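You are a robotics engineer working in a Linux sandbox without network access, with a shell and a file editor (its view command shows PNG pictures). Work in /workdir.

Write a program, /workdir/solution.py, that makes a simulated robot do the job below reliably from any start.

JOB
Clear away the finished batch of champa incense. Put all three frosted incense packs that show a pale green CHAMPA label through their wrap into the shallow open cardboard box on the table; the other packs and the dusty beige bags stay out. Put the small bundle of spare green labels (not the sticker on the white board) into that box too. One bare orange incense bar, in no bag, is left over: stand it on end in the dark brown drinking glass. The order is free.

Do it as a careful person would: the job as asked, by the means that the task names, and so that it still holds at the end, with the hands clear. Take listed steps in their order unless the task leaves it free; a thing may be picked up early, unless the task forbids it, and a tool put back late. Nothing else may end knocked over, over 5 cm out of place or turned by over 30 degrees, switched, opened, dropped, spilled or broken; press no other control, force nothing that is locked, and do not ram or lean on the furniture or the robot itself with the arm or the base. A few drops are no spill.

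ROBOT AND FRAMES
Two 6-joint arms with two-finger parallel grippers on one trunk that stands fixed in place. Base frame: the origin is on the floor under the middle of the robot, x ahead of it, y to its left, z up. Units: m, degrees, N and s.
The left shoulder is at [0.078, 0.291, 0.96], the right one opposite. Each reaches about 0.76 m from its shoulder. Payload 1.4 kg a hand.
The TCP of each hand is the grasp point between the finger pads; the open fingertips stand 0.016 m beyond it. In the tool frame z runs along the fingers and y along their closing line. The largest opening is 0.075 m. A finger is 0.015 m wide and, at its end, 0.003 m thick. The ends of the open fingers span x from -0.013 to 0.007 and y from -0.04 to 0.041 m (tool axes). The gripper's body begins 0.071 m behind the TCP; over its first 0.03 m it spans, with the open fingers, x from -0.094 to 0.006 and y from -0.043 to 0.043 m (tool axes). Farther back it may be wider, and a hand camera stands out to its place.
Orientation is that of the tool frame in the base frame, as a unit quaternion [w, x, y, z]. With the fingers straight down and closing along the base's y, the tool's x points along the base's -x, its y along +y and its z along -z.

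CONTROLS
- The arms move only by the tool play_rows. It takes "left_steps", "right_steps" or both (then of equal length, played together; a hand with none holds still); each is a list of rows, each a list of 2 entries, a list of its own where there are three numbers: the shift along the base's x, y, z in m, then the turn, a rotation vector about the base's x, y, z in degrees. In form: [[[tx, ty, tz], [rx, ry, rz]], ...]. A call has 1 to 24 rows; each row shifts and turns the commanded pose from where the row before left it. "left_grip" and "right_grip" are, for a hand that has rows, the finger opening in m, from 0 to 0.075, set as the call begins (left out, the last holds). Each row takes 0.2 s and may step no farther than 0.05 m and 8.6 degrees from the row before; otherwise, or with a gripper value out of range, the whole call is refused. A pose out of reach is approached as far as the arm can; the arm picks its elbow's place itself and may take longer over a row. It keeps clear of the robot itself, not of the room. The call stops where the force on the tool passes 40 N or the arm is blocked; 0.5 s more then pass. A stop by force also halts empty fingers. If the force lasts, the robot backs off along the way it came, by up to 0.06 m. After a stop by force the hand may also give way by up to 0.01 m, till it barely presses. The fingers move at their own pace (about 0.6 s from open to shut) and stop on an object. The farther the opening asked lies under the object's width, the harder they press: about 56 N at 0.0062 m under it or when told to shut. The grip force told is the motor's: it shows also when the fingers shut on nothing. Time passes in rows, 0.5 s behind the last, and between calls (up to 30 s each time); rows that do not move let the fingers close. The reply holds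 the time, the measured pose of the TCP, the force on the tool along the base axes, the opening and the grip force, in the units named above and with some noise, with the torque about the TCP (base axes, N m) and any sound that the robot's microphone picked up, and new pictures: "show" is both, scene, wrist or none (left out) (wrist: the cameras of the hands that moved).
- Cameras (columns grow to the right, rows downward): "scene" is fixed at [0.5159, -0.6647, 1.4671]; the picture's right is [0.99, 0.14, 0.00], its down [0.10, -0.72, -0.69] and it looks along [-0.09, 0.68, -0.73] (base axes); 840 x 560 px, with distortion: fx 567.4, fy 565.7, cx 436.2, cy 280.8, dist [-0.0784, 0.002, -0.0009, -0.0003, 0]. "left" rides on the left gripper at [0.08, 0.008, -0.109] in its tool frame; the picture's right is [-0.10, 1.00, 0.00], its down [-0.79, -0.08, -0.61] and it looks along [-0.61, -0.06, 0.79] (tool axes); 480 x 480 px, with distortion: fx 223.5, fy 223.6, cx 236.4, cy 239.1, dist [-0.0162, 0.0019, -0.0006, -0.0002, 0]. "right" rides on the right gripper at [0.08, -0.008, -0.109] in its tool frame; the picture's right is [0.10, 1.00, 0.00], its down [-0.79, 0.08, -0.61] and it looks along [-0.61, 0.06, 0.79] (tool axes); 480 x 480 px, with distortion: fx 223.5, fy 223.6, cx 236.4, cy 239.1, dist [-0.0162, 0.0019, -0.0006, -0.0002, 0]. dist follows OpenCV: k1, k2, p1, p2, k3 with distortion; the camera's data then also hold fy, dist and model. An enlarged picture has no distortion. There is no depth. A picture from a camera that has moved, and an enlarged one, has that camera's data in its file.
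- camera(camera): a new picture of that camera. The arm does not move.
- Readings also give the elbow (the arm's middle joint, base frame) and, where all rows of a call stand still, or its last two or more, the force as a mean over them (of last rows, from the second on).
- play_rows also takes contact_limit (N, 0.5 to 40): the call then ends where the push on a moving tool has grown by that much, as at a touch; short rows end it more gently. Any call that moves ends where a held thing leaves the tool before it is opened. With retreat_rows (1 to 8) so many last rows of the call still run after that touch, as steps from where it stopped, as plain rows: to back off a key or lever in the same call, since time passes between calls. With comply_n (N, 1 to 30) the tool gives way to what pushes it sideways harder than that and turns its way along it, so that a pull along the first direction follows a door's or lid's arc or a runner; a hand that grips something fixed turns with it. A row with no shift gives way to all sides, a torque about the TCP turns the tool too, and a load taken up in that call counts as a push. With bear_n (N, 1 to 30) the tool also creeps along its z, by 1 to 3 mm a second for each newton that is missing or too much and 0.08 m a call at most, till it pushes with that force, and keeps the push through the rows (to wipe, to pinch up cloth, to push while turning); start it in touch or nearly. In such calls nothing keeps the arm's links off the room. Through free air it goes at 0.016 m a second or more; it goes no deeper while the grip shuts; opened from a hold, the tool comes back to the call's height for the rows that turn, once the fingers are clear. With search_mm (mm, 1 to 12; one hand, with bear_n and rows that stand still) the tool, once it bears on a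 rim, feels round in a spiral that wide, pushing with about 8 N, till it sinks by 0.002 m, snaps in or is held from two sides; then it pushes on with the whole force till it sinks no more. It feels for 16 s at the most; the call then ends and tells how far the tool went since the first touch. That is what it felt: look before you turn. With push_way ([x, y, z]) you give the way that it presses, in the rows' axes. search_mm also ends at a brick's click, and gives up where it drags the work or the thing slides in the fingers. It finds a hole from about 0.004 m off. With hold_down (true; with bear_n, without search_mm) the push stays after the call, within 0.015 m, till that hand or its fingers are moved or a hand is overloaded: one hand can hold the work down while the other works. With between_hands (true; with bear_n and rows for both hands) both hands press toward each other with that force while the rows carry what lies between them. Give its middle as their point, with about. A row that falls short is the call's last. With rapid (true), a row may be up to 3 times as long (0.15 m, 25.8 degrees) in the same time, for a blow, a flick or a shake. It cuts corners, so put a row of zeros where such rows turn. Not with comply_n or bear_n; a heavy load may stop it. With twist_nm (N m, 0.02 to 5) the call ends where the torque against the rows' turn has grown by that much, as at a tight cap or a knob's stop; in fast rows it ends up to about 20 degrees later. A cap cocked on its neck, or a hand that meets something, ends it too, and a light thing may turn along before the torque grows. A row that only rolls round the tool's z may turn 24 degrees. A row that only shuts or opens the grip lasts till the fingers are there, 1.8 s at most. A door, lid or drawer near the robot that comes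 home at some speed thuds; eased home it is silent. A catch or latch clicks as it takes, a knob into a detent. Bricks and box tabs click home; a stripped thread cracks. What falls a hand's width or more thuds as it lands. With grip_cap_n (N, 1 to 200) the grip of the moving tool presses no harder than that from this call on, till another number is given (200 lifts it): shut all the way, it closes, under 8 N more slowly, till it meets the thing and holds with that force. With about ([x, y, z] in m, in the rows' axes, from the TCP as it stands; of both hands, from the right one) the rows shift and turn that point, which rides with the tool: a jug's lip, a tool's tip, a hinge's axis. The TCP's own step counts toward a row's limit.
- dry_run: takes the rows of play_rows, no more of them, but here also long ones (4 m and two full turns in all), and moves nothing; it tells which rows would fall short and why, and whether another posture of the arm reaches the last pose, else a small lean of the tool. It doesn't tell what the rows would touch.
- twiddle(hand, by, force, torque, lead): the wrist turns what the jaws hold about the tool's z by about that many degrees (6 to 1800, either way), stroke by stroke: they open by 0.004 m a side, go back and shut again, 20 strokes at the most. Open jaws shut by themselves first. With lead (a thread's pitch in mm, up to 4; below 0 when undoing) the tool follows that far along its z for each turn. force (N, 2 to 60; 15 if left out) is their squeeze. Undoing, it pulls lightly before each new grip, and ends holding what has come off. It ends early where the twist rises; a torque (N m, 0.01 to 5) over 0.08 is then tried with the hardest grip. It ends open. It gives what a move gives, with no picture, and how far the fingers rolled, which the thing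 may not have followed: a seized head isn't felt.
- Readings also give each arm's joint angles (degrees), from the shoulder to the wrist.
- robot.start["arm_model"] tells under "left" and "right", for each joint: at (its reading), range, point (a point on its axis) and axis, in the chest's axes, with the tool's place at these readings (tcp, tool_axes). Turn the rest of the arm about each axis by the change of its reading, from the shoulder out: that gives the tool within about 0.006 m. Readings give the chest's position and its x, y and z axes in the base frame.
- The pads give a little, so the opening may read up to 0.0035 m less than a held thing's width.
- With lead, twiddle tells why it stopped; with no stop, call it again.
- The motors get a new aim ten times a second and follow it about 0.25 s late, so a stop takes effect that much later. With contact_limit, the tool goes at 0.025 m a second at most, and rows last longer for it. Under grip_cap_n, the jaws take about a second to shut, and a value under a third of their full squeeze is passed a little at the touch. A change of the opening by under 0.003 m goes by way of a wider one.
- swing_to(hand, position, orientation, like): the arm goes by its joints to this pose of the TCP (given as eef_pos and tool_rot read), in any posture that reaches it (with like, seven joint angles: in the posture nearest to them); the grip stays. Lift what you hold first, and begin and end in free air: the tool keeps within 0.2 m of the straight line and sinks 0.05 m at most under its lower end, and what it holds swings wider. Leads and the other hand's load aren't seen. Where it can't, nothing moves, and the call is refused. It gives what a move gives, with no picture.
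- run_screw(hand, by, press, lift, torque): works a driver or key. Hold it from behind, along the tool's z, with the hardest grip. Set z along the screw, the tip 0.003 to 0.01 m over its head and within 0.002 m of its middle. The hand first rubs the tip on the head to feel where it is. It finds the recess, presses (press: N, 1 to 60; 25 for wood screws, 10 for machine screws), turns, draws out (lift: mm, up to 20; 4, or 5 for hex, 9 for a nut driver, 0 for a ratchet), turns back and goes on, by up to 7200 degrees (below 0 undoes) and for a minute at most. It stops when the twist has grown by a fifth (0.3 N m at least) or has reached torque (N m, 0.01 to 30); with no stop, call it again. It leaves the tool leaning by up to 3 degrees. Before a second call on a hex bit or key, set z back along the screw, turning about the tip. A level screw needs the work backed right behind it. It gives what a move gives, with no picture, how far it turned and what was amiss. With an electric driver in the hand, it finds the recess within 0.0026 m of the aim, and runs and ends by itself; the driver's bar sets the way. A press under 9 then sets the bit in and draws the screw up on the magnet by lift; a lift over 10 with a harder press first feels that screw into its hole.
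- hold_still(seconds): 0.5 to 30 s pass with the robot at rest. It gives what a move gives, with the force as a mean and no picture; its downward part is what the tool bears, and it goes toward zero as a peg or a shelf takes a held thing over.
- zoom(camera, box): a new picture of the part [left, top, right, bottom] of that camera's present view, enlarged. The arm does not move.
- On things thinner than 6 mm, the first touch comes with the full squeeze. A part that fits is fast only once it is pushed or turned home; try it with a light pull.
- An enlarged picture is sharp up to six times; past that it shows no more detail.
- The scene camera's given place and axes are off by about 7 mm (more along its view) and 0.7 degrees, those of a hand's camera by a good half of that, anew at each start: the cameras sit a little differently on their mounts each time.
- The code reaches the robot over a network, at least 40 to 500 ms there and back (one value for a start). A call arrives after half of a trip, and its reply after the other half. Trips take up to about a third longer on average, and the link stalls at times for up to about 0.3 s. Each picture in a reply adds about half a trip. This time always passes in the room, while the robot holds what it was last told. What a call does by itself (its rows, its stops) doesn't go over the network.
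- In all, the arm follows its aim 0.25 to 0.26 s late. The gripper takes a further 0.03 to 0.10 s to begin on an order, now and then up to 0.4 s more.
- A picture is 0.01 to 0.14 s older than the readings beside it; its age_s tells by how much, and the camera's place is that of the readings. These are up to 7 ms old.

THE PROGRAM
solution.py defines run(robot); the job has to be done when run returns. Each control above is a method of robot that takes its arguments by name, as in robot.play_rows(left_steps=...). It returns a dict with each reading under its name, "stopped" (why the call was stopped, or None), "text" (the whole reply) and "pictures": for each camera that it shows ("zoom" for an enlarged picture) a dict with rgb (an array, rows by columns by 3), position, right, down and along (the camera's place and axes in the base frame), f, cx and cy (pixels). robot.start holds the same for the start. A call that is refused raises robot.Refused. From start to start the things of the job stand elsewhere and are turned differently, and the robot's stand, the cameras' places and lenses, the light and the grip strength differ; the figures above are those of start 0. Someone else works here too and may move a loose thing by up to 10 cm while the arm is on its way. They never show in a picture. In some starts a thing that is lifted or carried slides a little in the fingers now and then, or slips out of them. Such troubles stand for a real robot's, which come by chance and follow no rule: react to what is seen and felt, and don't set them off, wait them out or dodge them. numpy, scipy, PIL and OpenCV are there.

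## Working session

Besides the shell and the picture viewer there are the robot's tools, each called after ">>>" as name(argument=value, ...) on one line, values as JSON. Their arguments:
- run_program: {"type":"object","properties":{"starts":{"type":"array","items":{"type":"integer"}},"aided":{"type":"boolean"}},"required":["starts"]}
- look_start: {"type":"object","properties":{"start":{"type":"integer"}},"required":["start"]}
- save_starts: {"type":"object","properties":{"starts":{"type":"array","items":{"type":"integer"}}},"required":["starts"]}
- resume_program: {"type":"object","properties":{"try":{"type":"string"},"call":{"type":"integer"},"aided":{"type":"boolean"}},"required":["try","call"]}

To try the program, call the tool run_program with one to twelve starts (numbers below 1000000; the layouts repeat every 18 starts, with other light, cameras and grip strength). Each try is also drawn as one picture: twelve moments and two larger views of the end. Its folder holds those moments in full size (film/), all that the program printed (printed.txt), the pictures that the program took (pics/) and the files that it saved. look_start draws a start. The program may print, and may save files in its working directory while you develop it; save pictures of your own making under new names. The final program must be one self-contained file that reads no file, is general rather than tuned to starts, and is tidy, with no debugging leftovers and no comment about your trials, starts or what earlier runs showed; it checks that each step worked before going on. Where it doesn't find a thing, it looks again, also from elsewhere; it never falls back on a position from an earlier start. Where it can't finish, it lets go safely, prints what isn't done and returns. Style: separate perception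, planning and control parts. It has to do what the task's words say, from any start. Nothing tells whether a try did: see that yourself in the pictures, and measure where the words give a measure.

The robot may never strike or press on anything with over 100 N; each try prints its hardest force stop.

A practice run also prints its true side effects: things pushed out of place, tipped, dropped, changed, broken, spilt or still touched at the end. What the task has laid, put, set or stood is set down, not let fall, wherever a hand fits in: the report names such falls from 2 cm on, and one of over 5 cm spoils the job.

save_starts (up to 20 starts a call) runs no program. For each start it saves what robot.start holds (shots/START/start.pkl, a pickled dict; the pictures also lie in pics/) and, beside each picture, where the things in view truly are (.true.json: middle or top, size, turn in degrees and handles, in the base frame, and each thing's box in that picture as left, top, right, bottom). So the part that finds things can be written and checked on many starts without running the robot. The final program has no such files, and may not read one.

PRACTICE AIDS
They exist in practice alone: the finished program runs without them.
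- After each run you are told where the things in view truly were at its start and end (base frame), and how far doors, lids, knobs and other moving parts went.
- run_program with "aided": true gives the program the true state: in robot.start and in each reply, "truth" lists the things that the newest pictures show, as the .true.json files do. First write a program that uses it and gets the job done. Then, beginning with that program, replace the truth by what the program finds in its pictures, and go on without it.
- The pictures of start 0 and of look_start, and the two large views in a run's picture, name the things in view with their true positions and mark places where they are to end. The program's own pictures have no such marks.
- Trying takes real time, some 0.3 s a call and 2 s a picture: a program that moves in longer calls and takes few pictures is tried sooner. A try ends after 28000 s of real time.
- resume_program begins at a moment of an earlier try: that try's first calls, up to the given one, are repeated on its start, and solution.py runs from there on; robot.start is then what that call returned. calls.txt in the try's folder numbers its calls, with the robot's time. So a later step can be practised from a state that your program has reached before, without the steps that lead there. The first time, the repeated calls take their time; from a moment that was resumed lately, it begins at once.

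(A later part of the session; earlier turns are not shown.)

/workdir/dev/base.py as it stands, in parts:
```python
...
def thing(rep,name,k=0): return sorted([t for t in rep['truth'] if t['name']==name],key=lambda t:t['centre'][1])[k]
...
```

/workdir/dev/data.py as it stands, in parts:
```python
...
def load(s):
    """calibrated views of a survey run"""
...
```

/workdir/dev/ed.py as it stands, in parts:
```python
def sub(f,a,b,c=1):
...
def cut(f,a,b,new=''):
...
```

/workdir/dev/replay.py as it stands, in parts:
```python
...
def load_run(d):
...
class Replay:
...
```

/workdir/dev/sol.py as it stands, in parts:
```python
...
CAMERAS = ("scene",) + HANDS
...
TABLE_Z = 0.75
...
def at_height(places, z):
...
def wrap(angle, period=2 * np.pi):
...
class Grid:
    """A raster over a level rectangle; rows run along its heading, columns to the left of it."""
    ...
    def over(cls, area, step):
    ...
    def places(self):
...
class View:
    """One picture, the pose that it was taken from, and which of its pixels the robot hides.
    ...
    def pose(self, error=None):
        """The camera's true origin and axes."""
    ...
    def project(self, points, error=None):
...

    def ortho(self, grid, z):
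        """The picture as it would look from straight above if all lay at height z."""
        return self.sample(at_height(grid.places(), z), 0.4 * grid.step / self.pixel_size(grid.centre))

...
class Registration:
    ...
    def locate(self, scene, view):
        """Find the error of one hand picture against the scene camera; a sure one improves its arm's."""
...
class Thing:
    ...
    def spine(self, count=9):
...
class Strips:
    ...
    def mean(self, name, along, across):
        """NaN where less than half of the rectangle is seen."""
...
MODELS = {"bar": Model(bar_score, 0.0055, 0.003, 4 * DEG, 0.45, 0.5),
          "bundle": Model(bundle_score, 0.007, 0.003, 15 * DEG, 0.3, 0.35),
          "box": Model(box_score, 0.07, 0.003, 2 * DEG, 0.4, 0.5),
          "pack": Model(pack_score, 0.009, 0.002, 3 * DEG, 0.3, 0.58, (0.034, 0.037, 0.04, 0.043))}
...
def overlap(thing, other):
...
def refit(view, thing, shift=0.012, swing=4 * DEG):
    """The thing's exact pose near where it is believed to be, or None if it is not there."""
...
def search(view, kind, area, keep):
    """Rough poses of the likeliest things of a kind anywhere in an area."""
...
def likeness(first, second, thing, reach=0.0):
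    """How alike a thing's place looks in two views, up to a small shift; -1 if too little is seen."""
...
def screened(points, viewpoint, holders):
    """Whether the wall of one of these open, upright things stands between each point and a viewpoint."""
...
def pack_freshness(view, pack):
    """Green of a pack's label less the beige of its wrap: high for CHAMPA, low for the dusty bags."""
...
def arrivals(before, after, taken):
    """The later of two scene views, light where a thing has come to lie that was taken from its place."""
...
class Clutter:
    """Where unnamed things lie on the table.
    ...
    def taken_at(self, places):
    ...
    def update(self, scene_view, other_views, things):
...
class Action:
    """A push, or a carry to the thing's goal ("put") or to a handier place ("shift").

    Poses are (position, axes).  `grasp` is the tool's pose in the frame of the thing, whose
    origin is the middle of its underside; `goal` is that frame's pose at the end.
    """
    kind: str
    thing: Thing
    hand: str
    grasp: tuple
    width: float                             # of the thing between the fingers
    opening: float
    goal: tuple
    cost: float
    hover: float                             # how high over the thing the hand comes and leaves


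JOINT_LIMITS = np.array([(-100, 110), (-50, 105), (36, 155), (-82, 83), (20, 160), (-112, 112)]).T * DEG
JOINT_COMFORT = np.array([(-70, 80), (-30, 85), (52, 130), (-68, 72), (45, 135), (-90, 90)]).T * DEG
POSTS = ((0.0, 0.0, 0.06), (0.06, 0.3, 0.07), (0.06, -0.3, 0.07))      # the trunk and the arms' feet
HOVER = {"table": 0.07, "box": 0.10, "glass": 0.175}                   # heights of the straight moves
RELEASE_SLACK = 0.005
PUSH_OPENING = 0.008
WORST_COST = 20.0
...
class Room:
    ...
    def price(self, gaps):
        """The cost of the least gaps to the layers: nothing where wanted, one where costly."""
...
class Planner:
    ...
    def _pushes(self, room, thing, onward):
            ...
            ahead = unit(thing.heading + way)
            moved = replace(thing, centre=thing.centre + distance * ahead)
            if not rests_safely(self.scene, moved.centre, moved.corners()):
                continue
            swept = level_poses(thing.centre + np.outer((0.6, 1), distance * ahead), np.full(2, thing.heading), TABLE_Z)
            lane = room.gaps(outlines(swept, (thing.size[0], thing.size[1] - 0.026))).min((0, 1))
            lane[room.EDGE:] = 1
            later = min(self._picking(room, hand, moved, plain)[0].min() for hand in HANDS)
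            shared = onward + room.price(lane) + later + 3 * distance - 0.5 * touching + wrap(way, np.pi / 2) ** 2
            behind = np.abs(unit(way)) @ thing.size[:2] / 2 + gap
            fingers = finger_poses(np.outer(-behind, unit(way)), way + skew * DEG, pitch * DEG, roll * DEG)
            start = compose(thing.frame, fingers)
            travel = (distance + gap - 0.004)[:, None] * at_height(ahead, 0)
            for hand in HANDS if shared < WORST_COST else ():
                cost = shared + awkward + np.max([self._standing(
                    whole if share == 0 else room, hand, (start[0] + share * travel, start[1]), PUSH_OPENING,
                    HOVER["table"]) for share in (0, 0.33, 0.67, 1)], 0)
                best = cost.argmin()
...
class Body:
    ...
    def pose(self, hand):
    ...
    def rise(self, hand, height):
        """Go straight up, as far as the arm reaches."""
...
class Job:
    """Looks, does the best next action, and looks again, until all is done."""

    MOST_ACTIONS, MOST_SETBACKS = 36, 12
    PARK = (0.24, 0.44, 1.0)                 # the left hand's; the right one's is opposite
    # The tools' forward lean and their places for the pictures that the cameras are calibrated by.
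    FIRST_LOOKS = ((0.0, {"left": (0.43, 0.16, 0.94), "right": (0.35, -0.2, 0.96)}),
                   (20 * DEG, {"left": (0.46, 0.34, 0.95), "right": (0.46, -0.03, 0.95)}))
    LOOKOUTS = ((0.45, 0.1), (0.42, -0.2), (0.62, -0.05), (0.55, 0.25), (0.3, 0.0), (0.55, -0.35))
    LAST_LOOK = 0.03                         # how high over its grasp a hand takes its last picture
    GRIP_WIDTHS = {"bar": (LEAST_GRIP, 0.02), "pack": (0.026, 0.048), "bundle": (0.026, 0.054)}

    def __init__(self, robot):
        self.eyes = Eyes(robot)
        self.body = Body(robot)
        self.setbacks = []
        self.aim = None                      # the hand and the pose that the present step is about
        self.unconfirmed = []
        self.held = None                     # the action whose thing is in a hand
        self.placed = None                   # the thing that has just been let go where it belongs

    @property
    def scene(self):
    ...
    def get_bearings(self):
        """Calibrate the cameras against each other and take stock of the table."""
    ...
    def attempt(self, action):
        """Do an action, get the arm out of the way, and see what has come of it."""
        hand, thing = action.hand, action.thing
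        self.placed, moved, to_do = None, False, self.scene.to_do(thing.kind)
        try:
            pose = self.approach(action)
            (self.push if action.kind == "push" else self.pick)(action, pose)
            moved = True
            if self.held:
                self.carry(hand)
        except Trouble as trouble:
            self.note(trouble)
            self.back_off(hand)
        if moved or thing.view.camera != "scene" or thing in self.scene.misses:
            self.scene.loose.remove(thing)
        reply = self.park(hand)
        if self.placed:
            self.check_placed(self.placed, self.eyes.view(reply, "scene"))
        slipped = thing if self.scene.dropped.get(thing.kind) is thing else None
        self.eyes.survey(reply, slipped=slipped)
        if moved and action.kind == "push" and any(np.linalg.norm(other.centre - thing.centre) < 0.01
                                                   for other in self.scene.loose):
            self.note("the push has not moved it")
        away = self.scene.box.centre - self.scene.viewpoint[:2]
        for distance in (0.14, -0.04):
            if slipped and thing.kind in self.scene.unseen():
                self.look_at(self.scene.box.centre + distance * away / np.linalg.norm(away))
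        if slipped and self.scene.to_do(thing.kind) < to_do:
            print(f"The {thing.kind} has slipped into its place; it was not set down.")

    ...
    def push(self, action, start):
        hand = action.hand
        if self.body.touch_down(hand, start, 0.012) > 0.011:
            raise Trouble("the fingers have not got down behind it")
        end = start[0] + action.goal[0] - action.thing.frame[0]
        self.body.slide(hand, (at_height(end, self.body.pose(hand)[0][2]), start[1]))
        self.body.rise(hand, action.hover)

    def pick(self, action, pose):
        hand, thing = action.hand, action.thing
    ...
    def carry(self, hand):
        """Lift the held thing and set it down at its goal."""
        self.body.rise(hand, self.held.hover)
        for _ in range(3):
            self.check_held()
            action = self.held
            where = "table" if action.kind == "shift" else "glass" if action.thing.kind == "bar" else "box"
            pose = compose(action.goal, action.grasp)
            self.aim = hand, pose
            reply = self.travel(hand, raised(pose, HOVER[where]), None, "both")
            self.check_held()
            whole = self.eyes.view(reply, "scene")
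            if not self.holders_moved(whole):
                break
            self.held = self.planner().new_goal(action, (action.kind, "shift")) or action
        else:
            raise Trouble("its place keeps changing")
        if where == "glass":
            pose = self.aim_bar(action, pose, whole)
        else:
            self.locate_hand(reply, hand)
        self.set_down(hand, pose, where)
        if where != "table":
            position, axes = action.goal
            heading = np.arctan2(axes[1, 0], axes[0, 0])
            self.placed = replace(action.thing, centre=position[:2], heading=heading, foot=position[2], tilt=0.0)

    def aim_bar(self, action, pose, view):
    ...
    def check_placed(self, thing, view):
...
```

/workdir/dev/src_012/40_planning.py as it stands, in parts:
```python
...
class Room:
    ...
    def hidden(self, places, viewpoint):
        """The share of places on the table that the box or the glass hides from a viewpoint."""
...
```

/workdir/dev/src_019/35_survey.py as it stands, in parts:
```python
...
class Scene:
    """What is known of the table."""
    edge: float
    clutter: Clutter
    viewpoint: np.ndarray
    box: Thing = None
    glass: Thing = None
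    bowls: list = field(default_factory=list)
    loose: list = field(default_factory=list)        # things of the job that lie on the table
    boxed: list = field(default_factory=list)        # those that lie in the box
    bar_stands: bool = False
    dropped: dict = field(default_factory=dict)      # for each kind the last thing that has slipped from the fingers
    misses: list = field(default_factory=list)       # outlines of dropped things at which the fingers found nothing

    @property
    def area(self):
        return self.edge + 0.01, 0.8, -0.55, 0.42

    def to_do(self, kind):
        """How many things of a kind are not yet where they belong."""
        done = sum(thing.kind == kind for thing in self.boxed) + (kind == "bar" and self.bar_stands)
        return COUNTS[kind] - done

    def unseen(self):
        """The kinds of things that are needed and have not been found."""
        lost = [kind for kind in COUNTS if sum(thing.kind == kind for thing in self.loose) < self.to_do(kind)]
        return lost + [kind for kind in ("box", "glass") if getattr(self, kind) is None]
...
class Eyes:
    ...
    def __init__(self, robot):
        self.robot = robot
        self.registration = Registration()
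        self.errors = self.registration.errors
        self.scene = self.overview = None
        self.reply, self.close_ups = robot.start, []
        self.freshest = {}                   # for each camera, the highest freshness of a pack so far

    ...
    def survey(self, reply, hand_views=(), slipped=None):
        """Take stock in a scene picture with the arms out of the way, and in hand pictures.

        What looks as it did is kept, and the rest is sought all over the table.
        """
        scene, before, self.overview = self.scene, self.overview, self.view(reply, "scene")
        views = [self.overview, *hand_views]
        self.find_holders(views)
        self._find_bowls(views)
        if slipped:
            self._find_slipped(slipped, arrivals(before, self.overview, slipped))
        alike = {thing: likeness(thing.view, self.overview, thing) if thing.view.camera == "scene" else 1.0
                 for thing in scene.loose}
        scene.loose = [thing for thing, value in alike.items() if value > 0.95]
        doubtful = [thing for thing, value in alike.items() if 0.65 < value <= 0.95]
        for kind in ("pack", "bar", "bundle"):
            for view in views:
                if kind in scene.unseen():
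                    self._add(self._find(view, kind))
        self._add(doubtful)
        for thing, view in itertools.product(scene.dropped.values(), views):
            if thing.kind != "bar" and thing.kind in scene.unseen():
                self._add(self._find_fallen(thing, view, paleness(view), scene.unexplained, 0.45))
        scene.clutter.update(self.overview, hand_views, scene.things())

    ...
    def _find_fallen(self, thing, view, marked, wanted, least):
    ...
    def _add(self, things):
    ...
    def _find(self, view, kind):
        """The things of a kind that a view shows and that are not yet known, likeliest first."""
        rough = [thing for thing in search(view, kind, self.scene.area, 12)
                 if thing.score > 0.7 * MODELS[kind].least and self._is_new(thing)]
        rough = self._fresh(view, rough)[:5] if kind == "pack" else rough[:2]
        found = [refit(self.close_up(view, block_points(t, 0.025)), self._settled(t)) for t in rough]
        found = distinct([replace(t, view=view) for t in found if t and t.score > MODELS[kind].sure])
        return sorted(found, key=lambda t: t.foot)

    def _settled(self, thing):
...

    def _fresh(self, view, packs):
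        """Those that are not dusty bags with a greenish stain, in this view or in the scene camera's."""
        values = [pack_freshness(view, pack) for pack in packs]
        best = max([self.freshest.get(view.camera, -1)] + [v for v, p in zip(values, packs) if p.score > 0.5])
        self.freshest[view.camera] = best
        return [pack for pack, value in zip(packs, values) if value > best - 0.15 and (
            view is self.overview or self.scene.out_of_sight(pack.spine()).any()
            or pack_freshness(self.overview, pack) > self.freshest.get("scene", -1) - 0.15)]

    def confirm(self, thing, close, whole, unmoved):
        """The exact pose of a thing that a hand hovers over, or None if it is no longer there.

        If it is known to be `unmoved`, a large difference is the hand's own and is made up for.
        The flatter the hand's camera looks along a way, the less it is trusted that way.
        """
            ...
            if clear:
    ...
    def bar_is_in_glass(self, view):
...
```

View /workdir/pics/v.png

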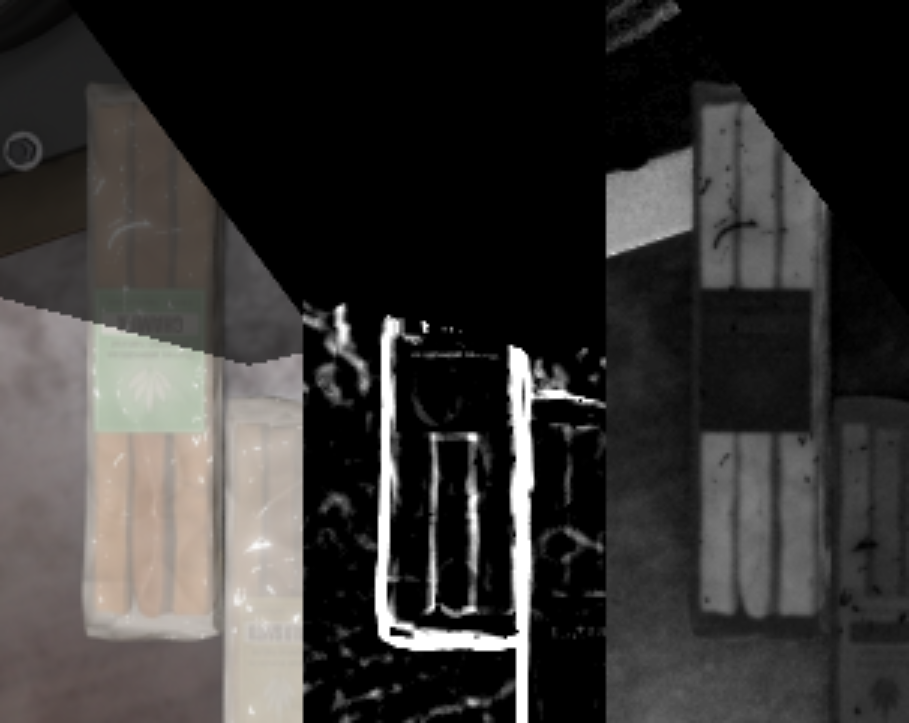

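```bash
cd /workdir/dev; cat > t54.py <<'E'
import glob, pickle, cv2, numpy as np, sol as S
from replay import *
g=S.Grid.over((0.18,0.8,-0.5,0.44),0.004); tot=np.zeros(g.shape); n=0; tiles=[]
for d in sorted(glob.glob('../runs/01[2-8]*/log.pkl'))+['../runs/021_start185/log.pkl']:
    d=d[:-8]
    try: f=open(d+'/log.pkl','rb'); L=[pickle.load(f) for _ in range(4)]
    except Exception as e: continue
    rep=L[3][2]
    if 'scene' not in rep.get('pictures',{}): continue
    p=rep['pictures']['scene']; p['rgb']=cv2.imread(d+'/pics/003_scene.png')[...,::-1].copy()
    v=S.View(p,'scene',np.zeros(6),rep); rgb,seen=v.ortho(g,0.76); tot+=~seen; n+=1
    core=(g.places()[...,0]>0.25)&(g.places()[...,0]<0.7)&(np.abs(g.places()[...,1])<0.33)
    tiles.append(((~seen)[core].mean(),d[8:],np.round(p['position'],2),(rgb*(0.3+0.7*seen[...,None]))[::-1,::-1,::-1].astype(np.uint8)))
tiles.sort(key=lambda t:-t[0]); print(n,[ (round(t[0],2),t[1][9:]) for t in tiles[:30]])
ims=[t[3] for t in tiles[:11]]+[np.dstack([np.clip(tot/n*600,0,255).astype(np.uint8)[::-1,::-1]]*3)]
cv2.imwrite('../pics/v.png',cv2.resize(np.vstack([np.hstack(ims[i:i+4]) for i in (0,4,8)]),None,fx=1.5,fy=1.5))
E
python t54.py
```

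```text
40 [(np.float64(0.08), '103'), (np.float64(0.07), '82'), (np.float64(0.07), '85'), (np.float64(0.06), '89'), (np.float64(0.05), '185'), (np.float64(0.05), '133'), (np.float64(0.04), '94'), (np.float64(0.04), '84'), (np.float64(0.04), '137'), (np.float64(0.04), '102'), (np.float64(0.04), '81'), (np.float64(0.03), '97'), (np.float64(0.03), '126'), (np.float64(0.02), '92'), (np.float64(0.02), '119'), (np.float64(0.02), '101'), (np.float64(0.02), '83'), (np.float64(0.01), '86'), (np.float64(0.01), '129'), (np.float64(0.01), '91'), (np.float64(0.01), '88'), (np.float64(0.01), '147'), (np.float64(0.01), '151'), (np.float64(0.01), '96'), (np.float64(0.01), '100'), (np.float64(0.01), '152'), (np.float64(0.0), '169'), (np.float64(0.0), '95'), (np.float64(0.0), '87'), (np.float64(0.0), '116')]
```

View /workdir/pics/v.png

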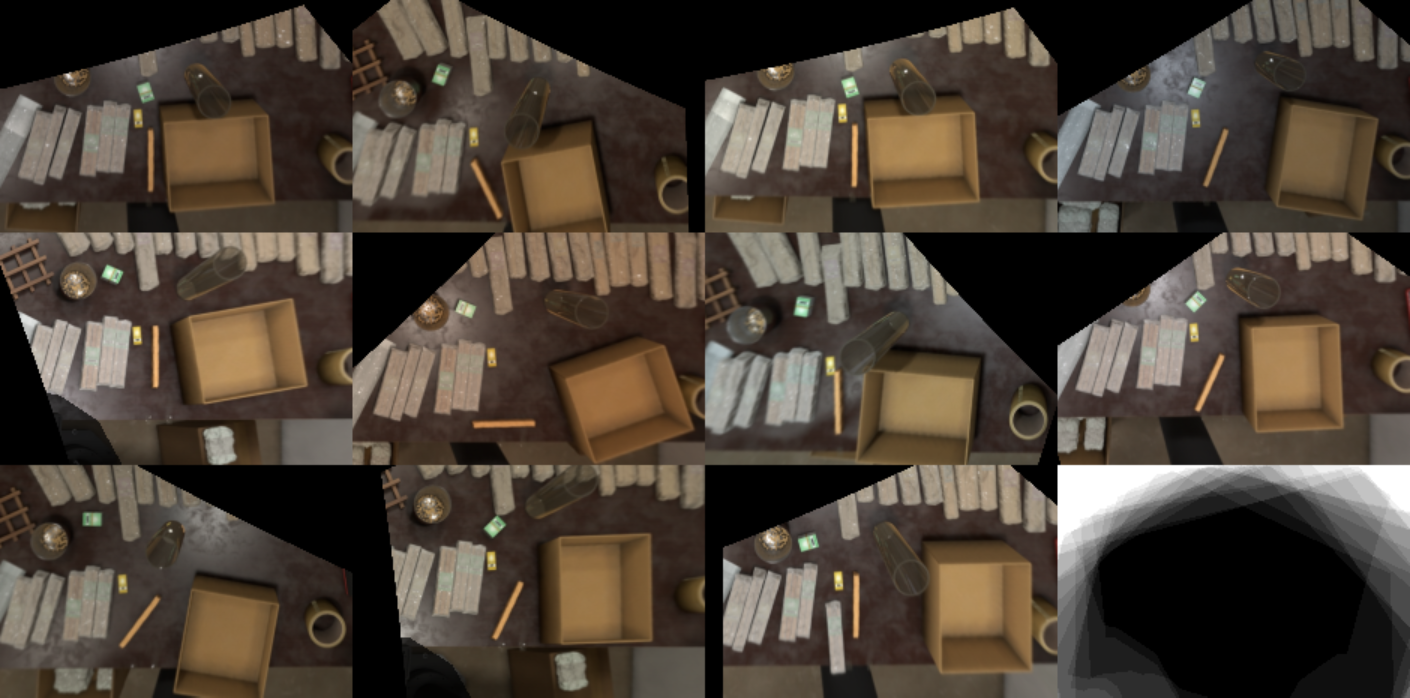

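```bash
cd /workdir/dev; cat > t55.py <<'E'
import glob, sys, numpy as np, sol as S
from replay import *
np.set_printoptions(precision=2,suppress=True)
ds=sorted(glob.glob('../runs/01[478]*/log.pkl'))[int(sys.argv[1])::2]
for d in ds:
    d=d[:-8]; log=load_run(d); job=S.Job(Replay(log)); got=[]
    old=job.eyes.survey
    def sv(reply,views=(),**k): got.extend(views); return old(reply,views,**k)
    job.eyes.survey=sv; job.get_bearings(); e=job.eyes
    packs=[t for t in e.scene.loose if t.kind=='pack']
    print(d[8:],len(packs),flush=True)
    for v in got:
        ref=[round(S.pack_freshness(v,p),2) for p in packs]
        out=[]
        rough=[t for t in S.search(v,'pack',e.scene.area,12) if t.score>0.21][:7]
        for t in rough:
            f=S.refit(v,t)
            if f and f.score>0.45:
                true=any(S.overlap(f,p) for p in packs)
                out.append(f"{'T' if true else 'X'+str(f.centre)} s{f.score:.2f} f{S.pack_freshness(v,f):.2f}"+('' if true else f" ov{S.pack_freshness(e.overview,f):.2f}"))
        print('  ',v.camera,v.tool[0],ref,' | '.join(out),flush=True)
E
(python t55.py 0 > o0.txt 2>&1 &) ; timeout 560 python t55.py 1 > o1.txt 2>&1; cat o0.txt o1.txt | cut -c1-230 | head -120
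```

```text
014_start100 3
   right [ 0.46 -0.03  0.95] [-1.0, -1.0, -1.0] X[ 0.71 -0.29] s0.53 f-0.30 ov-0.31
   left [0.46 0.34 0.95] [-1.0, -1.0, -1.0] X[0.44 0.36] s0.47 f-0.07 ov-0.06
   right [ 0.35 -0.2   0.96] [-1.0, -1.0, -1.0] X[ 0.71 -0.28] s0.59 f-0.31 ov-0.31 | X[ 0.68 -0.18] s0.75 f-0.29 ov-0.31
   left [0.43 0.16 0.94] [-0.08, -0.11, -0.12] T s0.77 f-0.08 | T s0.69 f-0.12 | X[0.44 0.36] s0.47 f-0.08 ov-0.06 | T s0.70 f-0.11
   right [ 0.27 -0.06  1.01] [-0.08, -0.1, -0.11] T s0.74 f-0.11 | T s0.70 f-0.08 | T s0.46 f-0.09
   left [0.29 0.16 1.01] [-0.1, -0.11, -0.12] T s0.73 f-0.10 | T s0.68 f-0.12 | X[0.44 0.36] s0.49 f-0.08 ov-0.07 | X[ 0.7  -0.29] s0.48 f-0.36 ov-0.31
014_start102 3
   right [ 0.46 -0.03  0.95] [-0.11, -0.07, -0.13] T s0.96 f-0.07 | T s0.76 f-0.10 | T s0.56 f-0.13
   left [0.46 0.34 0.95] [-0.22, -0.18, -0.24] T s0.80 f-0.21 | T s0.76 f-0.24 | T s0.61 f-0.18
   right [ 0.35 -0.2   0.97] [-0.11, -0.08, -0.12] T s0.94 f-0.08 | X[ 0.78 -0.22] s0.72 f-0.34 ov-0.40 | T s0.54 f-0.10 | T s0.56 f-0.11
   left [0.43 0.16 0.94] [-0.2, -0.17, -0.23] T s0.84 f-0.17 | T s0.69 f-0.23 | X[0.53 0.32] s0.52 f-0.17 ov-0.22 | X[0.53 0.25] s0.48 f-1.00 ov-0.22
   right [ 0.31 -0.13  1.01] [-0.12, -0.1, -0.15] T s0.68 f-0.09 | T s0.67 f-0.13 | T s0.56 f-0.11
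   left [0.26 0.09 1.01] [-0.21, -0.17, -1.0] T s0.85 f-0.17 | T s0.62 f-0.21
014_start92 3
   right [ 0.46 -0.03  0.95] [-1.0, 0.0, -1.0] X[ 0.76 -0.28] s0.64 f-0.30 ov-0.29 | T s0.49 f0.00
   left [0.46 0.34 0.95] [-1.0, -0.05, -0.05] T s0.80 f-0.05 | T s0.54 f-0.05 | X[0.49 0.36] s0.46 f-0.02 ov-0.05
   right [ 0.35 -0.2   0.96] [-1.0, -0.04, -1.0] 
   left [0.42 0.16 0.95] [-0.04, -0.06, -0.06] T s0.62 f-0.05 | T s0.67 f-0.06 | X[0.49 0.36] s0.47 f-0.03 ov-0.05 | T s0.61 f-0.06
   right [ 0.26 -0.09  1.01] [-0.03, -0.05, -0.08] T s0.98 f-0.03 | T s0.71 f-0.08 | X[ 0.74 -0.18] s0.75 f-0.30 ov-0.28 | T s0.57 f-0.05
   left [0.3  0.14 1.01] [-0.02, -0.05, -0.05] T s0.97 f-0.02 | T s0.68 f-0.06 | T s0.61 f-0.04 | X[0.49 0.36] s0.48 f-0.04 ov-0.05
014_start94 3
   right [ 0.46 -0.03  0.95] [-1.0, -1.0, -1.0] T s0.58 f-1.00 | X[ 0.72 -0.28] s0.58 f-0.24 ov-1.00
   left [0.46 0.34 0.95] [0.02, -0.01, -1.0] T s0.48 f0.03 | X[0.44 0.37] s0.51 f-0.04 ov0.06 | T s0.52 f-0.00
   right [ 0.35 -0.2   0.96] [0.05, -1.0, -1.0] T s0.61 f0.04 | X[ 0.71 -0.28] s0.56 f-0.26 ov-1.00 | X[ 0.69 -0.18] s0.73 f-0.22 ov-0.22
   left [0.43 0.16 0.94] [-0.03, -0.06, -0.06] T s0.74 f-0.04 | T s0.70 f-0.07 | X[0.44 0.36] s0.47 f-0.04 ov0.06 | T s0.68 f-0.06
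   right [ 0.25 -0.1   1.01] [-0.01, -0.02, -0.03] T s0.72 f-0.03 | T s0.73 f-0.01 | X[ 0.69 -0.18] s0.75 f-0.25 ov-0.22 | T s0.45 f-0.02
   left [0.28 0.17 1.01] [-0.05, -0.07, -0.05] T s0.87 f-0.05 | T s0.64 f-0.07 | X[0.44 0.36] s0.49 f-0.04 ov0.06
014_start96 3
   right [ 0.46 -0.03  0.95] [0.16, 0.12, 0.1] T s0.81 f0.16 | T s0.64 f0.13 | T s0.47 f0.11
   left [0.46 0.34 0.95] [-1.0, 0.11, 0.12] T s0.59 f0.11 | T s0.53 f0.13 | T s0.45 f-1.00
   right [ 0.35 -0.2   0.96] [0.14, 0.1, 0.14] T s0.95 f0.14 | X[ 0.74 -0.23] s0.92 f-0.08 ov-0.16 | T s0.57 f0.12
   left [0.43 0.16 0.94] [0.14, 0.1, 0.11] T s0.73 f0.11 | T s0.72 f0.14 | X[0.54 0.11] s0.52 f0.03 ov-0.14 | X[0.49 0.31] s0.50 f0.14 ov0.07 | T s0.66 f0.10
   right [ 0.3  -0.15  1.01] [0.15, 0.13, 0.11] T s0.82 f0.15 | T s0.72 f0.11 | T s0.48 f0.13
   left [0.3  0.13 1.01] [0.13, 0.11, 0.09] T s0.87 f0.13 | T s0.58 f0.09 | X[0.48 0.31] s0.48 f0.12 ov0.07
014_start98 3
   right [ 0.46 -0.03  0.95] [-0.14, -0.17, -1.0] T s0.79 f-0.14 | T s0.60 f-0.16
   left [0.46 0.34 0.95] [-0.04, -0.07, -0.08] T s0.73 f-0.04 | T s0.72 f-0.09 | T s0.77 f-0.07 | X[0.54 0.36] s0.51 f-0.03 ov0.02
   right [ 0.35 -0.2   0.96] [-0.16, -0.17, -0.2] T s0.62 f-0.16
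   left [0.43 0.16 0.94] [-0.05, -0.07, -0.07] T s0.64 f-0.07 | X[0.54 0.36] s0.48 f-0.05 ov0.01 | T s0.62 f-0.05
   right [ 0.26 -0.08  1.01] [-1.0, -0.25, -0.19] T s0.57 f-0.19 | X[0.48 0.31] s0.50 f-0.21 ov-0.04
   left [0.3  0.14 1.01] [-0.04, -0.07, -1.0] T s0.84 f-0.04 | T s0.59 f-0.06 | X[0.54 0.36] s0.45 f-0.05 ov0.01
017_start116 3
   right [ 0.46 -0.03  0.95] [-0.18, -0.2, -1.0] T s0.80 f-0.18 | T s0.60 f-0.19
   left [0.46 0.34 0.95] [-0.14, -0.18, -0.19] T s0.68 f-0.14 | T s0.70 f-0.19 | T s0.73 f-0.17 | X[0.54 0.37] s0.50 f-0.13 ov-0.22
   right [ 0.35 -0.2   0.96] [-0.2, -0.2, -1.0] T s0.59 f-0.19
   left [0.43 0.16 0.94] [-0.14, -0.16, -0.17] T s0.70 f-0.14 | T s0.64 f-0.17 | X[0.54 0.36] s0.47 f-0.14 ov-0.23
   right [ 0.27 -0.06  1.01] [-1.0, -1.0, -0.22] T s0.58 f-0.22
   left [0.29 0.17 1.01] [-0.12, -0.15, -1.0] T s0.88 f-0.12 | T s0.55 f-1.00 | T s0.60 f-0.15
017_start126 3
   right [ 0.46 -0.03  0.95] [-0.02, -0.06, -0.02] T s0.59 f-0.01 | X[ 0.79 -0.34] s0.59 f-0.23 ov-0.29
   left [0.46 0.34 0.95] [0.03, -1.0, 0.03] T s0.94 f0.04 | T s0.79 f0.02
   right [ 0.35 -0.2   0.96] [-0.02, 0.01, -0.02] T s0.81 f0.01 | T s0.54 f-0.01
   left [0.43 0.16 0.94] [0.04, 0.08, 0.04] T s0.81 f0.08 | T s0.70 f0.03 | X[0.48 0.25] s0.59 f0.03 ov-0.08 | T s0.64 f0.04
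   right [ 0.26 -0.09  1.01] [-1.0, 0.01, -1.0] T s0.48 f-0.13
   left [0.26 0.08 1.01] [0.03, 0.06, -0.0] T s0.70 f0.06 | T s0.70 f0.03
017_start131 3
   right [ 0.46 -0.03  0.95] [0.0, -0.03, -0.05] T s0.96 f0.00 | T s0.77 f-0.03 | T s0.56 f-0.05
   left [0.46 0.34 0.95] [-0.05, -0.09, -0.1] T s0.83 f-0.10 | T s0.82 f-0.08 | T s0.65 f-0.05
   right [ 0.35 -0.2   0.96] [-0.01, -0.03, -0.03] T s0.96 f-0.01 | T s0.53 f-0.03
   left [0.43 0.16 0.94] [-0.05, -0.09, -0.09] T s0.80 f-0.05 | T s0.71 f-0.10 | X[0.53 0.32] s0.52 f-0.05 ov-0.03
   right [ 0.26 -0.09  1.01] [-1.0, -1.0, -0.03] T s0.51 f-0.03
   left [0.3  0.14 1.01] [-0.05, -0.07, -0.09] T s0.91 f-0.05 | T s0.61 f-0.09 | T s0.68 f-0.07
017_start149 3
   right [ 0.46 -0.03  0.95] [-0.22, -0.25, -0.27] T s0.96 f-0.22 | T s0.78 f-0.24 | T s0.56 f-0.27
   left [0.46 0.34 0.95] [-0.13, -0.17, -0.19] T s0.83 f-0.20 | T s0.80 f-0.16 | T s0.63 f-0.13
   right [ 0.35 -0.2   0.96] [-0.22, -0.25, -0.25] T s0.95 f-0.22 | T s0.55 f-0.25 | T s0.46 f-0.23
   left [0.43 0.16 0.94] [-0.13, -0.17, -0.18] T s0.80 f-0.13 | T s0.70 f-0.18 | X[0.53 0.31] s0.52 f-0.12 ov-0.07 | X[0.52 0.24] s0.47 f-1.00 ov-0.13
   right [ 0.3  -0.15  1.01] [-0.22, -0.24, -0.25] T s0.77 f-0.22 | T s0.70 f-0.25 | T s0.59 f-0.23
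   left [0.3  0.15 1.01] [-0.13, -0.15, -0.17] T s0.90 f-0.13 | T s0.66 f-0.17 | T s0.68 f-0.15
018_start137 3
   right [ 0.46 -0.03  0.95] [-0.09, -0.09, -1.0] T s0.70 f-0.09 | T s0.58 f-0.10 | X[ 0.77 -0.27] s0.59 f-0.36 ov-1.00
   left [0.46 0.34 0.95] [-0.08, -0.11, -0.12] T s0.70 f-0.08 | T s0.71 f-0.12 | T s0.72 f-0.11 | X[0.48 0.37] s0.48 f-0.09 ov-0.13
   right [ 0.35 -0.2   0.96] [-0.11, -0.1, -1.0] T s0.70 f-0.11 | X[ 0.77 -0.27] s0.49 f-0.32 ov-1.00 | X[ 0.74 -0.16] s0.53 f-0.32 ov-1.00
   left [0.43 0.16 0.94] [-0.09, -0.12, -0.13] T s0.84 f-0.09 | T s0.68 f-0.13 | T s0.80 f-0.12 | X[0.48 0.37] s0.47 f-0.09 ov-0.13 | X[ 0.77 -0.27] s0.53 f-0.35 ov-1.00
   right [ 0.27 -0.06  1.01] [-0.11, -0.11, -0.14] T s0.70 f-0.14 | T s0.52 f-0.11 | T s0.53 f-0.11
   left [0.31 0.13 1.01] [-0.1, -0.11, -1.0] T s0.74 f-0.10 | T s0.66 f-0.11 | X[0.48 0.37] s0.47 f-0.09 ov-0.14 | T s0.48 f-1.00
018_start147 3
   right [ 0.46 -0.03  0.95] [-0.14, -0.17, -0.16] T s0.85 f-0.14 | T s0.60 f-0.18 | T s0.45 f-0.15
   left [0.46 0.34 0.95] [-0.22, -0.24, -0.26] T s0.70 f-0.21 | T s0.76 f-0.25 | T s0.70 f-0.27 | X[0.53 0.36] s0.49 f-0.21 ov-0.17
   right [ 0.35 -0.2   0.96] [-0.16, -0.17, -0.16] T s0.81 f-0.16 | T s0.47 f-0.16
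   left [0.43 0.17 0.94] [-0.23, -0.24, -0.23] T s0.71 f-0.23 | T s0.61 f-0.24 | X[0.53 0.36] s0.48 f-0.22 ov-0.17
   right [ 0.25 -0.1   1.01] [-1.0, -1.0, -0.18] T s0.57 f-0.18
   left [0.25 0.1  1.01] [-0.22, -1.0, -1.0] T s0.72 f-0.22
018_start167 3
   right [ 0.46 -0.03  0.95] [-0.2, -0.23, -0.25] T s0.96 f-0.19 | T s0.78 f-0.23 | T s0.57 f-0.24
   left [0.46 0.34 0.95] [-0.15, -0.19, -0.21] T s0.82 f-0.21 | T s0.82 f-0.18 | T s0.64 f-0.15
   right [ 0.35 -0.2   0.96] [-0.21, -0.23, -0.24] T s0.95 f-0.20 | T s0.50 f-0.23 | T s0.45 f-0.21
   left [0.43 0.16 0.94] [-0.14, -0.18, -0.2] T s0.83 f-0.14 | T s0.72 f-0.20 | X[0.53 0.31] s0.51 f-0.15 ov-0.22 | T s0.56 f-0.18
014_start101 3
   right [ 0.45 -0.03  0.95] [-0.13, -0.11, -1.0] T s0.80 f-0.11 | T s0.59 f-0.12 | X[ 0.77 -0.28] s0.52 f-0.40 ov-0.38
   left [0.46 0.34 0.95] [-0.25, -0.22, -0.26] T s0.68 f-0.21 | T s0.70 f-0.27 | T s0.72 f-0.25
   right [ 0.35 -0.2   0.96] [-0.13, -0.13, -1.0] T s0.77 f-0.13 | X[ 0.74 -0.17] s0.67 f-0.36 ov-0.37 | T s0.49 f-0.12
   left [0.43 0.16 0.94] [-0.26, -0.23, -0.27] T s0.82 f-0.23 | T s0.68 f-0.27 | X[0.48 0.36] s0.47 f-0.23 ov-1.00 | T s0.71 f-0.26
   right [ 0.25 -0.1   1.01] [-0.14, -0.13, -0.17] T s0.69 f-0.17 | T s0.55 f-0.12
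   left [0.3  0.15 1.01] [-0.25, -0.23, -1.0] T s0.86 f-0.23 | X[0.48 0.37] s0.49 f-0.24 ov-1.00 | T s0.59 f-0.25
014_start103 3
   right [ 0.46 -0.03  0.95] [0.0, -0.03, -0.06] T s0.81 f0.00 | T s0.64 f-0.02 | X[ 0.74 -0.22] s0.67 f-0.25 ov-0.48 | T s0.46 f-0.05 | X[ 0.76 -0.33] s0.54 f-0.26 ov-0.46
   left [0.46 0.34 0.95] [-0.12, -0.21, -0.22] T s0.61 f-0.21 | T s0.68 f-0.22 | T s0.48 f-0.12
   right [ 0.35 -0.2   0.96] [-0.01, -0.06, -0.01] T s0.95 f-0.02 | X[ 0.74 -0.22] s0.77 f-0.25 ov-0.49 | T s0.57 f-0.04 | T s0.46 f0.02
   left [0.43 0.16 0.94] [-0.18, -0.22, -0.21] T s0.74 f-0.22 | T s0.72 f-0.17 | X[0.48 0.31] s0.50 f-0.18 ov-0.15 | T s0.71 f-0.22 | X[0.54 0.11] s0.47 f-0.28 ov-0.25
   right [ 0.26 -0.09  1.01] [-1.0, -0.09, -0.03] T s0.59 f-0.03
   left [0.29 0.16 1.01] [-0.18, -0.21, -0.23] T s0.89 f-0.18 | T s0.71 f-0.24 | X[0.44 0.26] s0.57 f-1.00 ov-0.19 | T s0.76 f-0.21 | X[0.46 0.32] s0.45 f-0.18 ov-0.15
014_start93 3
   right [ 0.46 -0.03  0.95] [-0.28, -0.31, -0.32] T s0.80 f-0.28 | T s0.58 f-0.30
   left [0.46 0.34 0.95] [-0.15, -0.19, -0.2] T s0.78 f-0.15 | T s0.79 f-0.20 | T s0.77 f-0.18 | X[0.54 0.36] s0.51 f-0.14 ov-0.24
   right [ 0.35 -0.2   0.96] [-0.3, -0.31, -0.32] T s0.47 f-1.00 | T s0.59 f-0.30
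   left [0.43 0.16 0.94] [-0.16, -0.18, -0.18] X[0.54 0.36] s0.48 f-0.16 ov-0.24 | T s0.62 f-0.16 | T s0.58 f-0.19
   right [ 0.26 -0.09  1.01] [-1.0, -0.36, -0.32] T s0.58 f-0.31
   left [0.3  0.14 1.01] [-0.14, -0.17, -1.0] T s0.81 f-0.14 | T s0.55 f-0.17
014_start95 3
   right [ 0.46 -0.03  0.95] [-0.06, -0.09, -0.1] T s0.95 f-0.06 | T s0.78 f-0.08 | T s0.55 f-0.10 | X[0.53 0.24] s0.47 f-0.14 ov-0.10
   left [0.46 0.34 0.95] [-0.11, -0.15, -0.17] T s0.86 f-0.17 | T s0.75 f-0.15 | T s0.60 f-0.11
   right [ 0.35 -0.2   0.96] [-0.06, -0.09, -0.09] T s0.95 f-0.07
   left [0.43 0.16 0.94] [-0.12, -0.15, -0.16] T s0.81 f-0.11 | T s0.66 f-0.16 | X[0.53 0.31] s0.53 f-0.10 ov-0.04
   right [ 0.29 -0.16  1.01] [-0.05, -0.09, -0.12] T s0.79 f-0.05 | T s0.69 f-0.12 | T s0.57 f-0.09
   left [0.25 0.1  1.01] [-0.11, -0.15, -0.22] T s0.82 f-0.11 | T s0.53 f-0.15
014_start97 3
   right [ 0.46 -0.03  0.96] [0.04, 0.0, -0.01] T s0.81 f0.04 | T s0.66 f0.01 | X[ 0.74 -0.23] s0.67 f-0.20 ov-0.14 | T s0.48 f0.01 | X[ 0.76 -0.33] s0.54 f-0.20 ov-0.15
   left [0.46 0.34 0.95] [0.12, 0.03, 0.02] T s0.73 f0.02 | T s0.58 f0.04 | T s0.46 f-1.00
```

```bash
cd /workdir/dev; pgrep -af t55; grep -n "viewpoint\|overview\|out_of_sight" ../src/*.py | cut -c1-170; cat o0.txt o1.txt | grep -o "X\[[^]]*\] s0\.[5-9][0-9] f[-0-9.]*" | awk '{s=$(NF-1); sub("s","",s); if (s+0>0.55) print}' | grep -v "X\[ *0\.[67]" 
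```

```text
../src/30_things.py:401:def screened(points, viewpoint, holders):
../src/30_things.py:402:    """Whether the wall of one of these open, upright things stands between each point and a viewpoint."""
../src/30_things.py:405:        below = (holder.top - points[..., 2:]) / (viewpoint[2] - points[..., 2:])
../src/30_things.py:406:        along = np.array([holder.outside(points + share * below * (viewpoint - points)) for share in (0, 0.3, 0.7, 1)])
../src/30_things.py:523:    viewpoint, so a place is bare if any view shows it dark, and stays so while it looks the same.
../src/35_survey.py:10:    viewpoint: np.ndarray
../src/35_survey.py:42:    def out_of_sight(self, places):
../src/35_survey.py:45:        return screened(at_height(places, TABLE_Z + 0.01), self.viewpoint, holders)
../src/35_survey.py:49:        free = (places[..., 0] > self.edge) & (self.out_of_sight(places) | ~self.clutter.taken_at(places))
../src/35_survey.py:56:        heights = TABLE_Z + SIZES["pack"][2] * (self.clutter.taken & ~self.out_of_sight(places))
../src/35_survey.py:78:        self.scene = self.overview = None
../src/35_survey.py:88:        overview = self.view(reply, "scene")
../src/35_survey.py:89:        self.registration.calibrate(overview, hand_views)
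../src/35_survey.py:90:        edge = find_table_edge([overview, *hand_views])
../src/35_survey.py:91:        self.scene = Scene(edge, Clutter(edge), overview.pose()[0])
../src/35_survey.py:98:        self.registration.locate(self.overview, view)
../src/35_survey.py:121:        scene, before, self.overview = self.scene, self.overview, self.view(reply, "scene")
../src/35_survey.py:122:        views = [self.overview, *hand_views]
../src/35_survey.py:126:            self._find_slipped(slipped, arrivals(before, self.overview, slipped))
../src/35_survey.py:127:        alike = {thing: likeness(thing.view, self.overview, thing) if thing.view.camera == "scene" else 1.0
../src/35_survey.py:139:        scene.clutter.update(self.overview, hand_views, scene.things())
../src/35_survey.py:165:                if apart and (view is self.overview or len(others) == len(scene.bowls) < 2):
../src/35_survey.py:174:            scene.bar_stands = bool(filled) and self.bar_is_in_glass(self.overview)
../src/35_survey.py:175:        found = self._find_fallen(thing, self.overview, news, lambda places: places[..., 0] > scene.edge, 0.3)
../src/35_survey.py:218:            view is self.overview or self.scene.out_of_sight(pack.spine()).any()
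../src/35_survey.py:219:            or pack_freshness(self.overview, pack) > self.freshest.get("scene", -1) - 0.15)]
../src/40_planning.py:226:    sight = scene.viewpoint[:2] - scene.glass.centre
../src/40_planning.py:247:    return pick_out(poses, keep), cost[keep] + 2 * scene.out_of_sight(points[keep, ::4]).mean(1)
../src/60_job.py:135:        away = self.scene.box.centre - self.scene.viewpoint[:2]
X[0.48 0.25] s0.59 f0.03
X[0.44 0.26] s0.57 f-1.00
X[0.48 0.25] s0.61 f-0.11
```

```bash
cd /workdir/dev; cat > e91.py <<'E'
from ed import *
sub(V, '''    def ortho(self, grid, z):''', '''    def shows(self, points):
        """Whether points are in the picture and not hidden."""
        pixels = np.moveaxis(self.project(points)[..., ::-1], -1, 0)
        return ndimage.map_coordinates(self.pixels[..., 3], pixels, order=0) > 0

    def ortho(self, grid, z):''')
sub(S, '''    viewpoint: np.ndarray
''', '''    overview: View                                   # the newest scene picture with the arms out of the way
''')
sub(S, '''    bar_stands: bool = False
''', '''    bar_stands: bool = False
    expected: dict = field(default_factory=dict)     # for each kind where the last action has left one on the table
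''')
sub(S, '''    def to_do(self, kind):''', '''    @property
    def viewpoint(self):
        return self.overview.pose()[0]

    def to_do(self, kind):''')
sub(S, '''    def out_of_sight(self, places):
        """Whether the box or the glass hides places on the table from the scene camera."""
        holders = [holder for holder in (self.box, self.glass) if holder]
        return screened(at_height(places, TABLE_Z + 0.01), self.viewpoint, holders)
''', '''    def behind_holders(self, places):
        """Whether the box or the glass hides places on the table from the scene camera."""
        holders = [holder for holder in (self.box, self.glass) if holder]
        return screened(at_height(places, TABLE_Z + 0.01), self.viewpoint, holders)

    def out_of_sight(self, places):
        """Whether the overview fails to show places on the table, for any reason."""
        return self.behind_holders(places) | ~self.overview.shows(at_height(places, TABLE_Z + 0.01))
''')
sub(S, "(self.out_of_sight(places) | ~self.clutter.taken_at(places))", "(self.behind_holders(places) | ~self.clutter.taken_at(places))")
sub(S, "(self.clutter.taken & ~self.out_of_sight(places))", "(self.clutter.taken & ~self.behind_holders(places))")
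sub(S, "        self.scene = self.overview = None\n", "        self.scene = None\n")
sub(S, '''        self.freshest = {}                   # for each camera, the highest freshness of a pack so far''',
       '''        self.freshest = dict.fromkeys(CAMERAS, -1.0)         # the highest freshness of a pack so far''')
sub(S, "Scene(edge, Clutter(edge), overview.pose()[0])", "Scene(edge, Clutter(edge), overview)")
sub(S, "self.registration.locate(self.overview, view)", "self.registration.locate(self.scene.overview, view)")
sub(S, '''        scene, before, self.overview = self.scene, self.overview, self.view(reply, "scene")
        views = [self.overview, *hand_views]
''', '''        scene, overview = self.scene, self.view(reply, "scene")
        before, scene.overview = scene.overview, overview
        views = [overview, *hand_views]
''')
sub(S, "arrivals(before, self.overview, slipped)", "arrivals(before, overview, slipped)")
sub(S, "likeness(thing.view, self.overview, thing)", "likeness(thing.view, overview, thing)")
sub(S, '''        self._add(doubtful)
''', '''        self._add(doubtful)
        for view in hand_views:
            self._freshness(view, [thing for thing in scene.loose if thing.kind == "pack" and not thing.fallen])
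''')
sub(S, "scene.clutter.update(self.overview, hand_views", "scene.clutter.update(overview, hand_views")
sub(S, "if apart and (view is self.overview or", "if apart and (view is scene.overview or")
sub(S, "self.bar_is_in_glass(self.overview)", "self.bar_is_in_glass(scene.overview)")
sub(S, "self._find_fallen(thing, self.overview, news,", "self._find_fallen(thing, scene.overview, news,")
sub(S, '''for t in found if t and t.score > MODELS[kind].sure])
        return sorted(found, key=lambda t: t.foot)
''', '''for t in found if t and self._is_sure(t)])
        return sorted(found, key=lambda t: t.foot)

    def _is_sure(self, thing):
        """Whether a match is good enough; a weaker one will do where such a thing has just been left."""
        expected = self.scene.expected.get(thing.kind)
        return thing.score > MODELS[thing.kind].sure or (expected is not None and overlap(thing, expected))
''')
cut(S, '''    def _fresh(self, view, packs):''', '''    def confirm(self''', '''    def _freshness(self, view, packs):
        """How far each pack's freshness lies under the highest that this camera has seen."""
        values = [pack_freshness(view, pack) for pack in packs]
        likely = [value for value, pack in zip(values, packs) if pack.score > 0.5]
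        self.freshest[view.camera] = max([self.freshest[view.camera], *likely])
        return np.array(values) - self.freshest[view.camera]

    def _fresh(self, view, packs):
        """Those that are not dusty bags with a greenish stain, in this view or in the scene camera's."""
        scene = self.scene
        return [pack for pack, freshness in zip(packs, self._freshness(view, packs)) if freshness > -0.15 and (
            view is scene.overview or scene.out_of_sight(pack.spine()).any()
            or pack_freshness(scene.overview, pack) > self.freshest["scene"] - 0.15)]

''')
sub(P, '''    hover: float                             # how high over the thing the hand comes and leaves
''', '''    hover: float                             # how high over the thing the hand comes and leaves

    @property
    def outcome(self):
        """The thing as it lies at the goal."""
        position, axes = self.goal
        heading = np.arctan2(axes[1, 0], axes[0, 0])
        return replace(self.thing, centre=position[:2], heading=heading, foot=position[2], tilt=0.0)
''')
sub(P, '''            shared = onward + room.price(lane) + later + 3 * distance - 0.5 * touching + wrap(way, np.pi / 2) ** 2
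''', '''            later += 2 * self.scene.out_of_sight(moved.spine()).mean()
            shared = onward + room.price(lane) + later + 3 * distance - 0.5 * touching + wrap(way, np.pi / 2) ** 2
''')
sub(J, "(0.55, 0.25), (0.3, 0.0), (0.55, -0.35))", "(0.55, 0.25), (0.35, 0.25), (0.3, 0.0), (0.55, -0.35))")
sub(J, "        self.placed = None                   # the thing that has just been let go where it belongs\n",
       "        self.done = None                     # the action that has just been carried through\n")
sub(J, "self.placed, moved, to_do = None", "self.done, moved, to_do = None")
sub(J, '''        if self.placed:
            self.check_placed(self.placed, self.eyes.view(reply, "scene"))
''', '''        self.scene.expected.pop(thing.kind, None)
        if self.done and self.done.kind == "put":
            self.check_placed(self.done.outcome, self.eyes.view(reply, "scene"))
        elif self.done:
            self.scene.expected[thing.kind] = self.done.outcome
''')
sub(J, '''start[1]))
        self.body.rise(hand, action.hover)
''', '''start[1]))
        self.body.rise(hand, action.hover)
        self.done = action
''')
sub(J, '''        if where != "table":
            position, axes = action.goal
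            heading = np.arctan2(axes[1, 0], axes[0, 0])
            self.placed = replace(action.thing, centre=position[:2], heading=heading, foot=position[2], tilt=0.0)
''', '''        self.done = action
''')
E
python e91.py; grep -n "self\.overview\|\.placed" ../src/*.py log.py slip.py; sed -n '/def _fresh(/,/def confirm/p' ../src/35_survey.py; python build.py; cat slip.py short.py
```

```text
../src/35_survey.py:27:        return self.overview.pose()[0]
../src/35_survey.py:54:        return self.behind_holders(places) | ~self.overview.shows(at_height(places, TABLE_Z + 0.01))
    def _fresh(self, view, packs):
        """Those that are not dusty bags with a greenish stain, in this view or in the scene camera's."""
        scene = self.scene
        return [pack for pack, freshness in zip(packs, self._freshness(view, packs)) if freshness > -0.15 and (
            view is scene.overview or scene.out_of_sight(pack.spine()).any()
            or pack_freshness(scene.overview, pack) > self.freshest["scene"] - 0.15)]

    def confirm(self, thing, close, whole, unmoved):
# practice only: lets go of the held thing at a random moment of some carries
_rng = np.random.default_rng()
_left = [2]; _plan = [None]
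_carry0, _play0 = Job.carry, Body._play
def _carry(job, hand):
    first = job.held.hover > 0
    _plan[0] = None
    if first and _left[0] and _rng.random() < (0.15 if job.held.thing.fallen else 0.55 if job.held.kind == 'put' else 0.2):
        _plan[0] = dict(call=int(_rng.choice([1, 1, 1, 1, 1, 2])), n=0)
    try: return _carry0(job, hand)
    finally: _plan[0] = None
def _play(body, steps, grips, **o):
    p = _plan[0]
    if p is None: return _play0(body, steps, grips, **o)
    p['n'] += 1
    if p['n'] - 1 != p['call']: return _play0(body, steps, grips, **o)
    (hand, rows), = steps.items(); _plan[0] = None; _left[0] -= 1
    k = int(_rng.integers(1, max(2, len(rows) - 1)))
    _play0(body, {hand: rows[:k]}, {})
    _say('#### INJECT call', p['call'], 'row', k, 'of', len(rows))
    _play0(body, {hand: rows[k:k + 2] or [Body.STILL]}, {hand: min(body.width(hand) + 0.012, 0.075)})
    _play0(body, {hand: [Body.STILL]}, {hand: 0.0})
    raise Trouble('it has slipped from the fingers')
Job.carry, Body._play = _carry, _play
Job.MOST_SETBACKS = 6
Job.MOST_ACTIONS = 18
Job.MOST_SETBACKS = 4
Job.MOST_ACTIONS = 15
```

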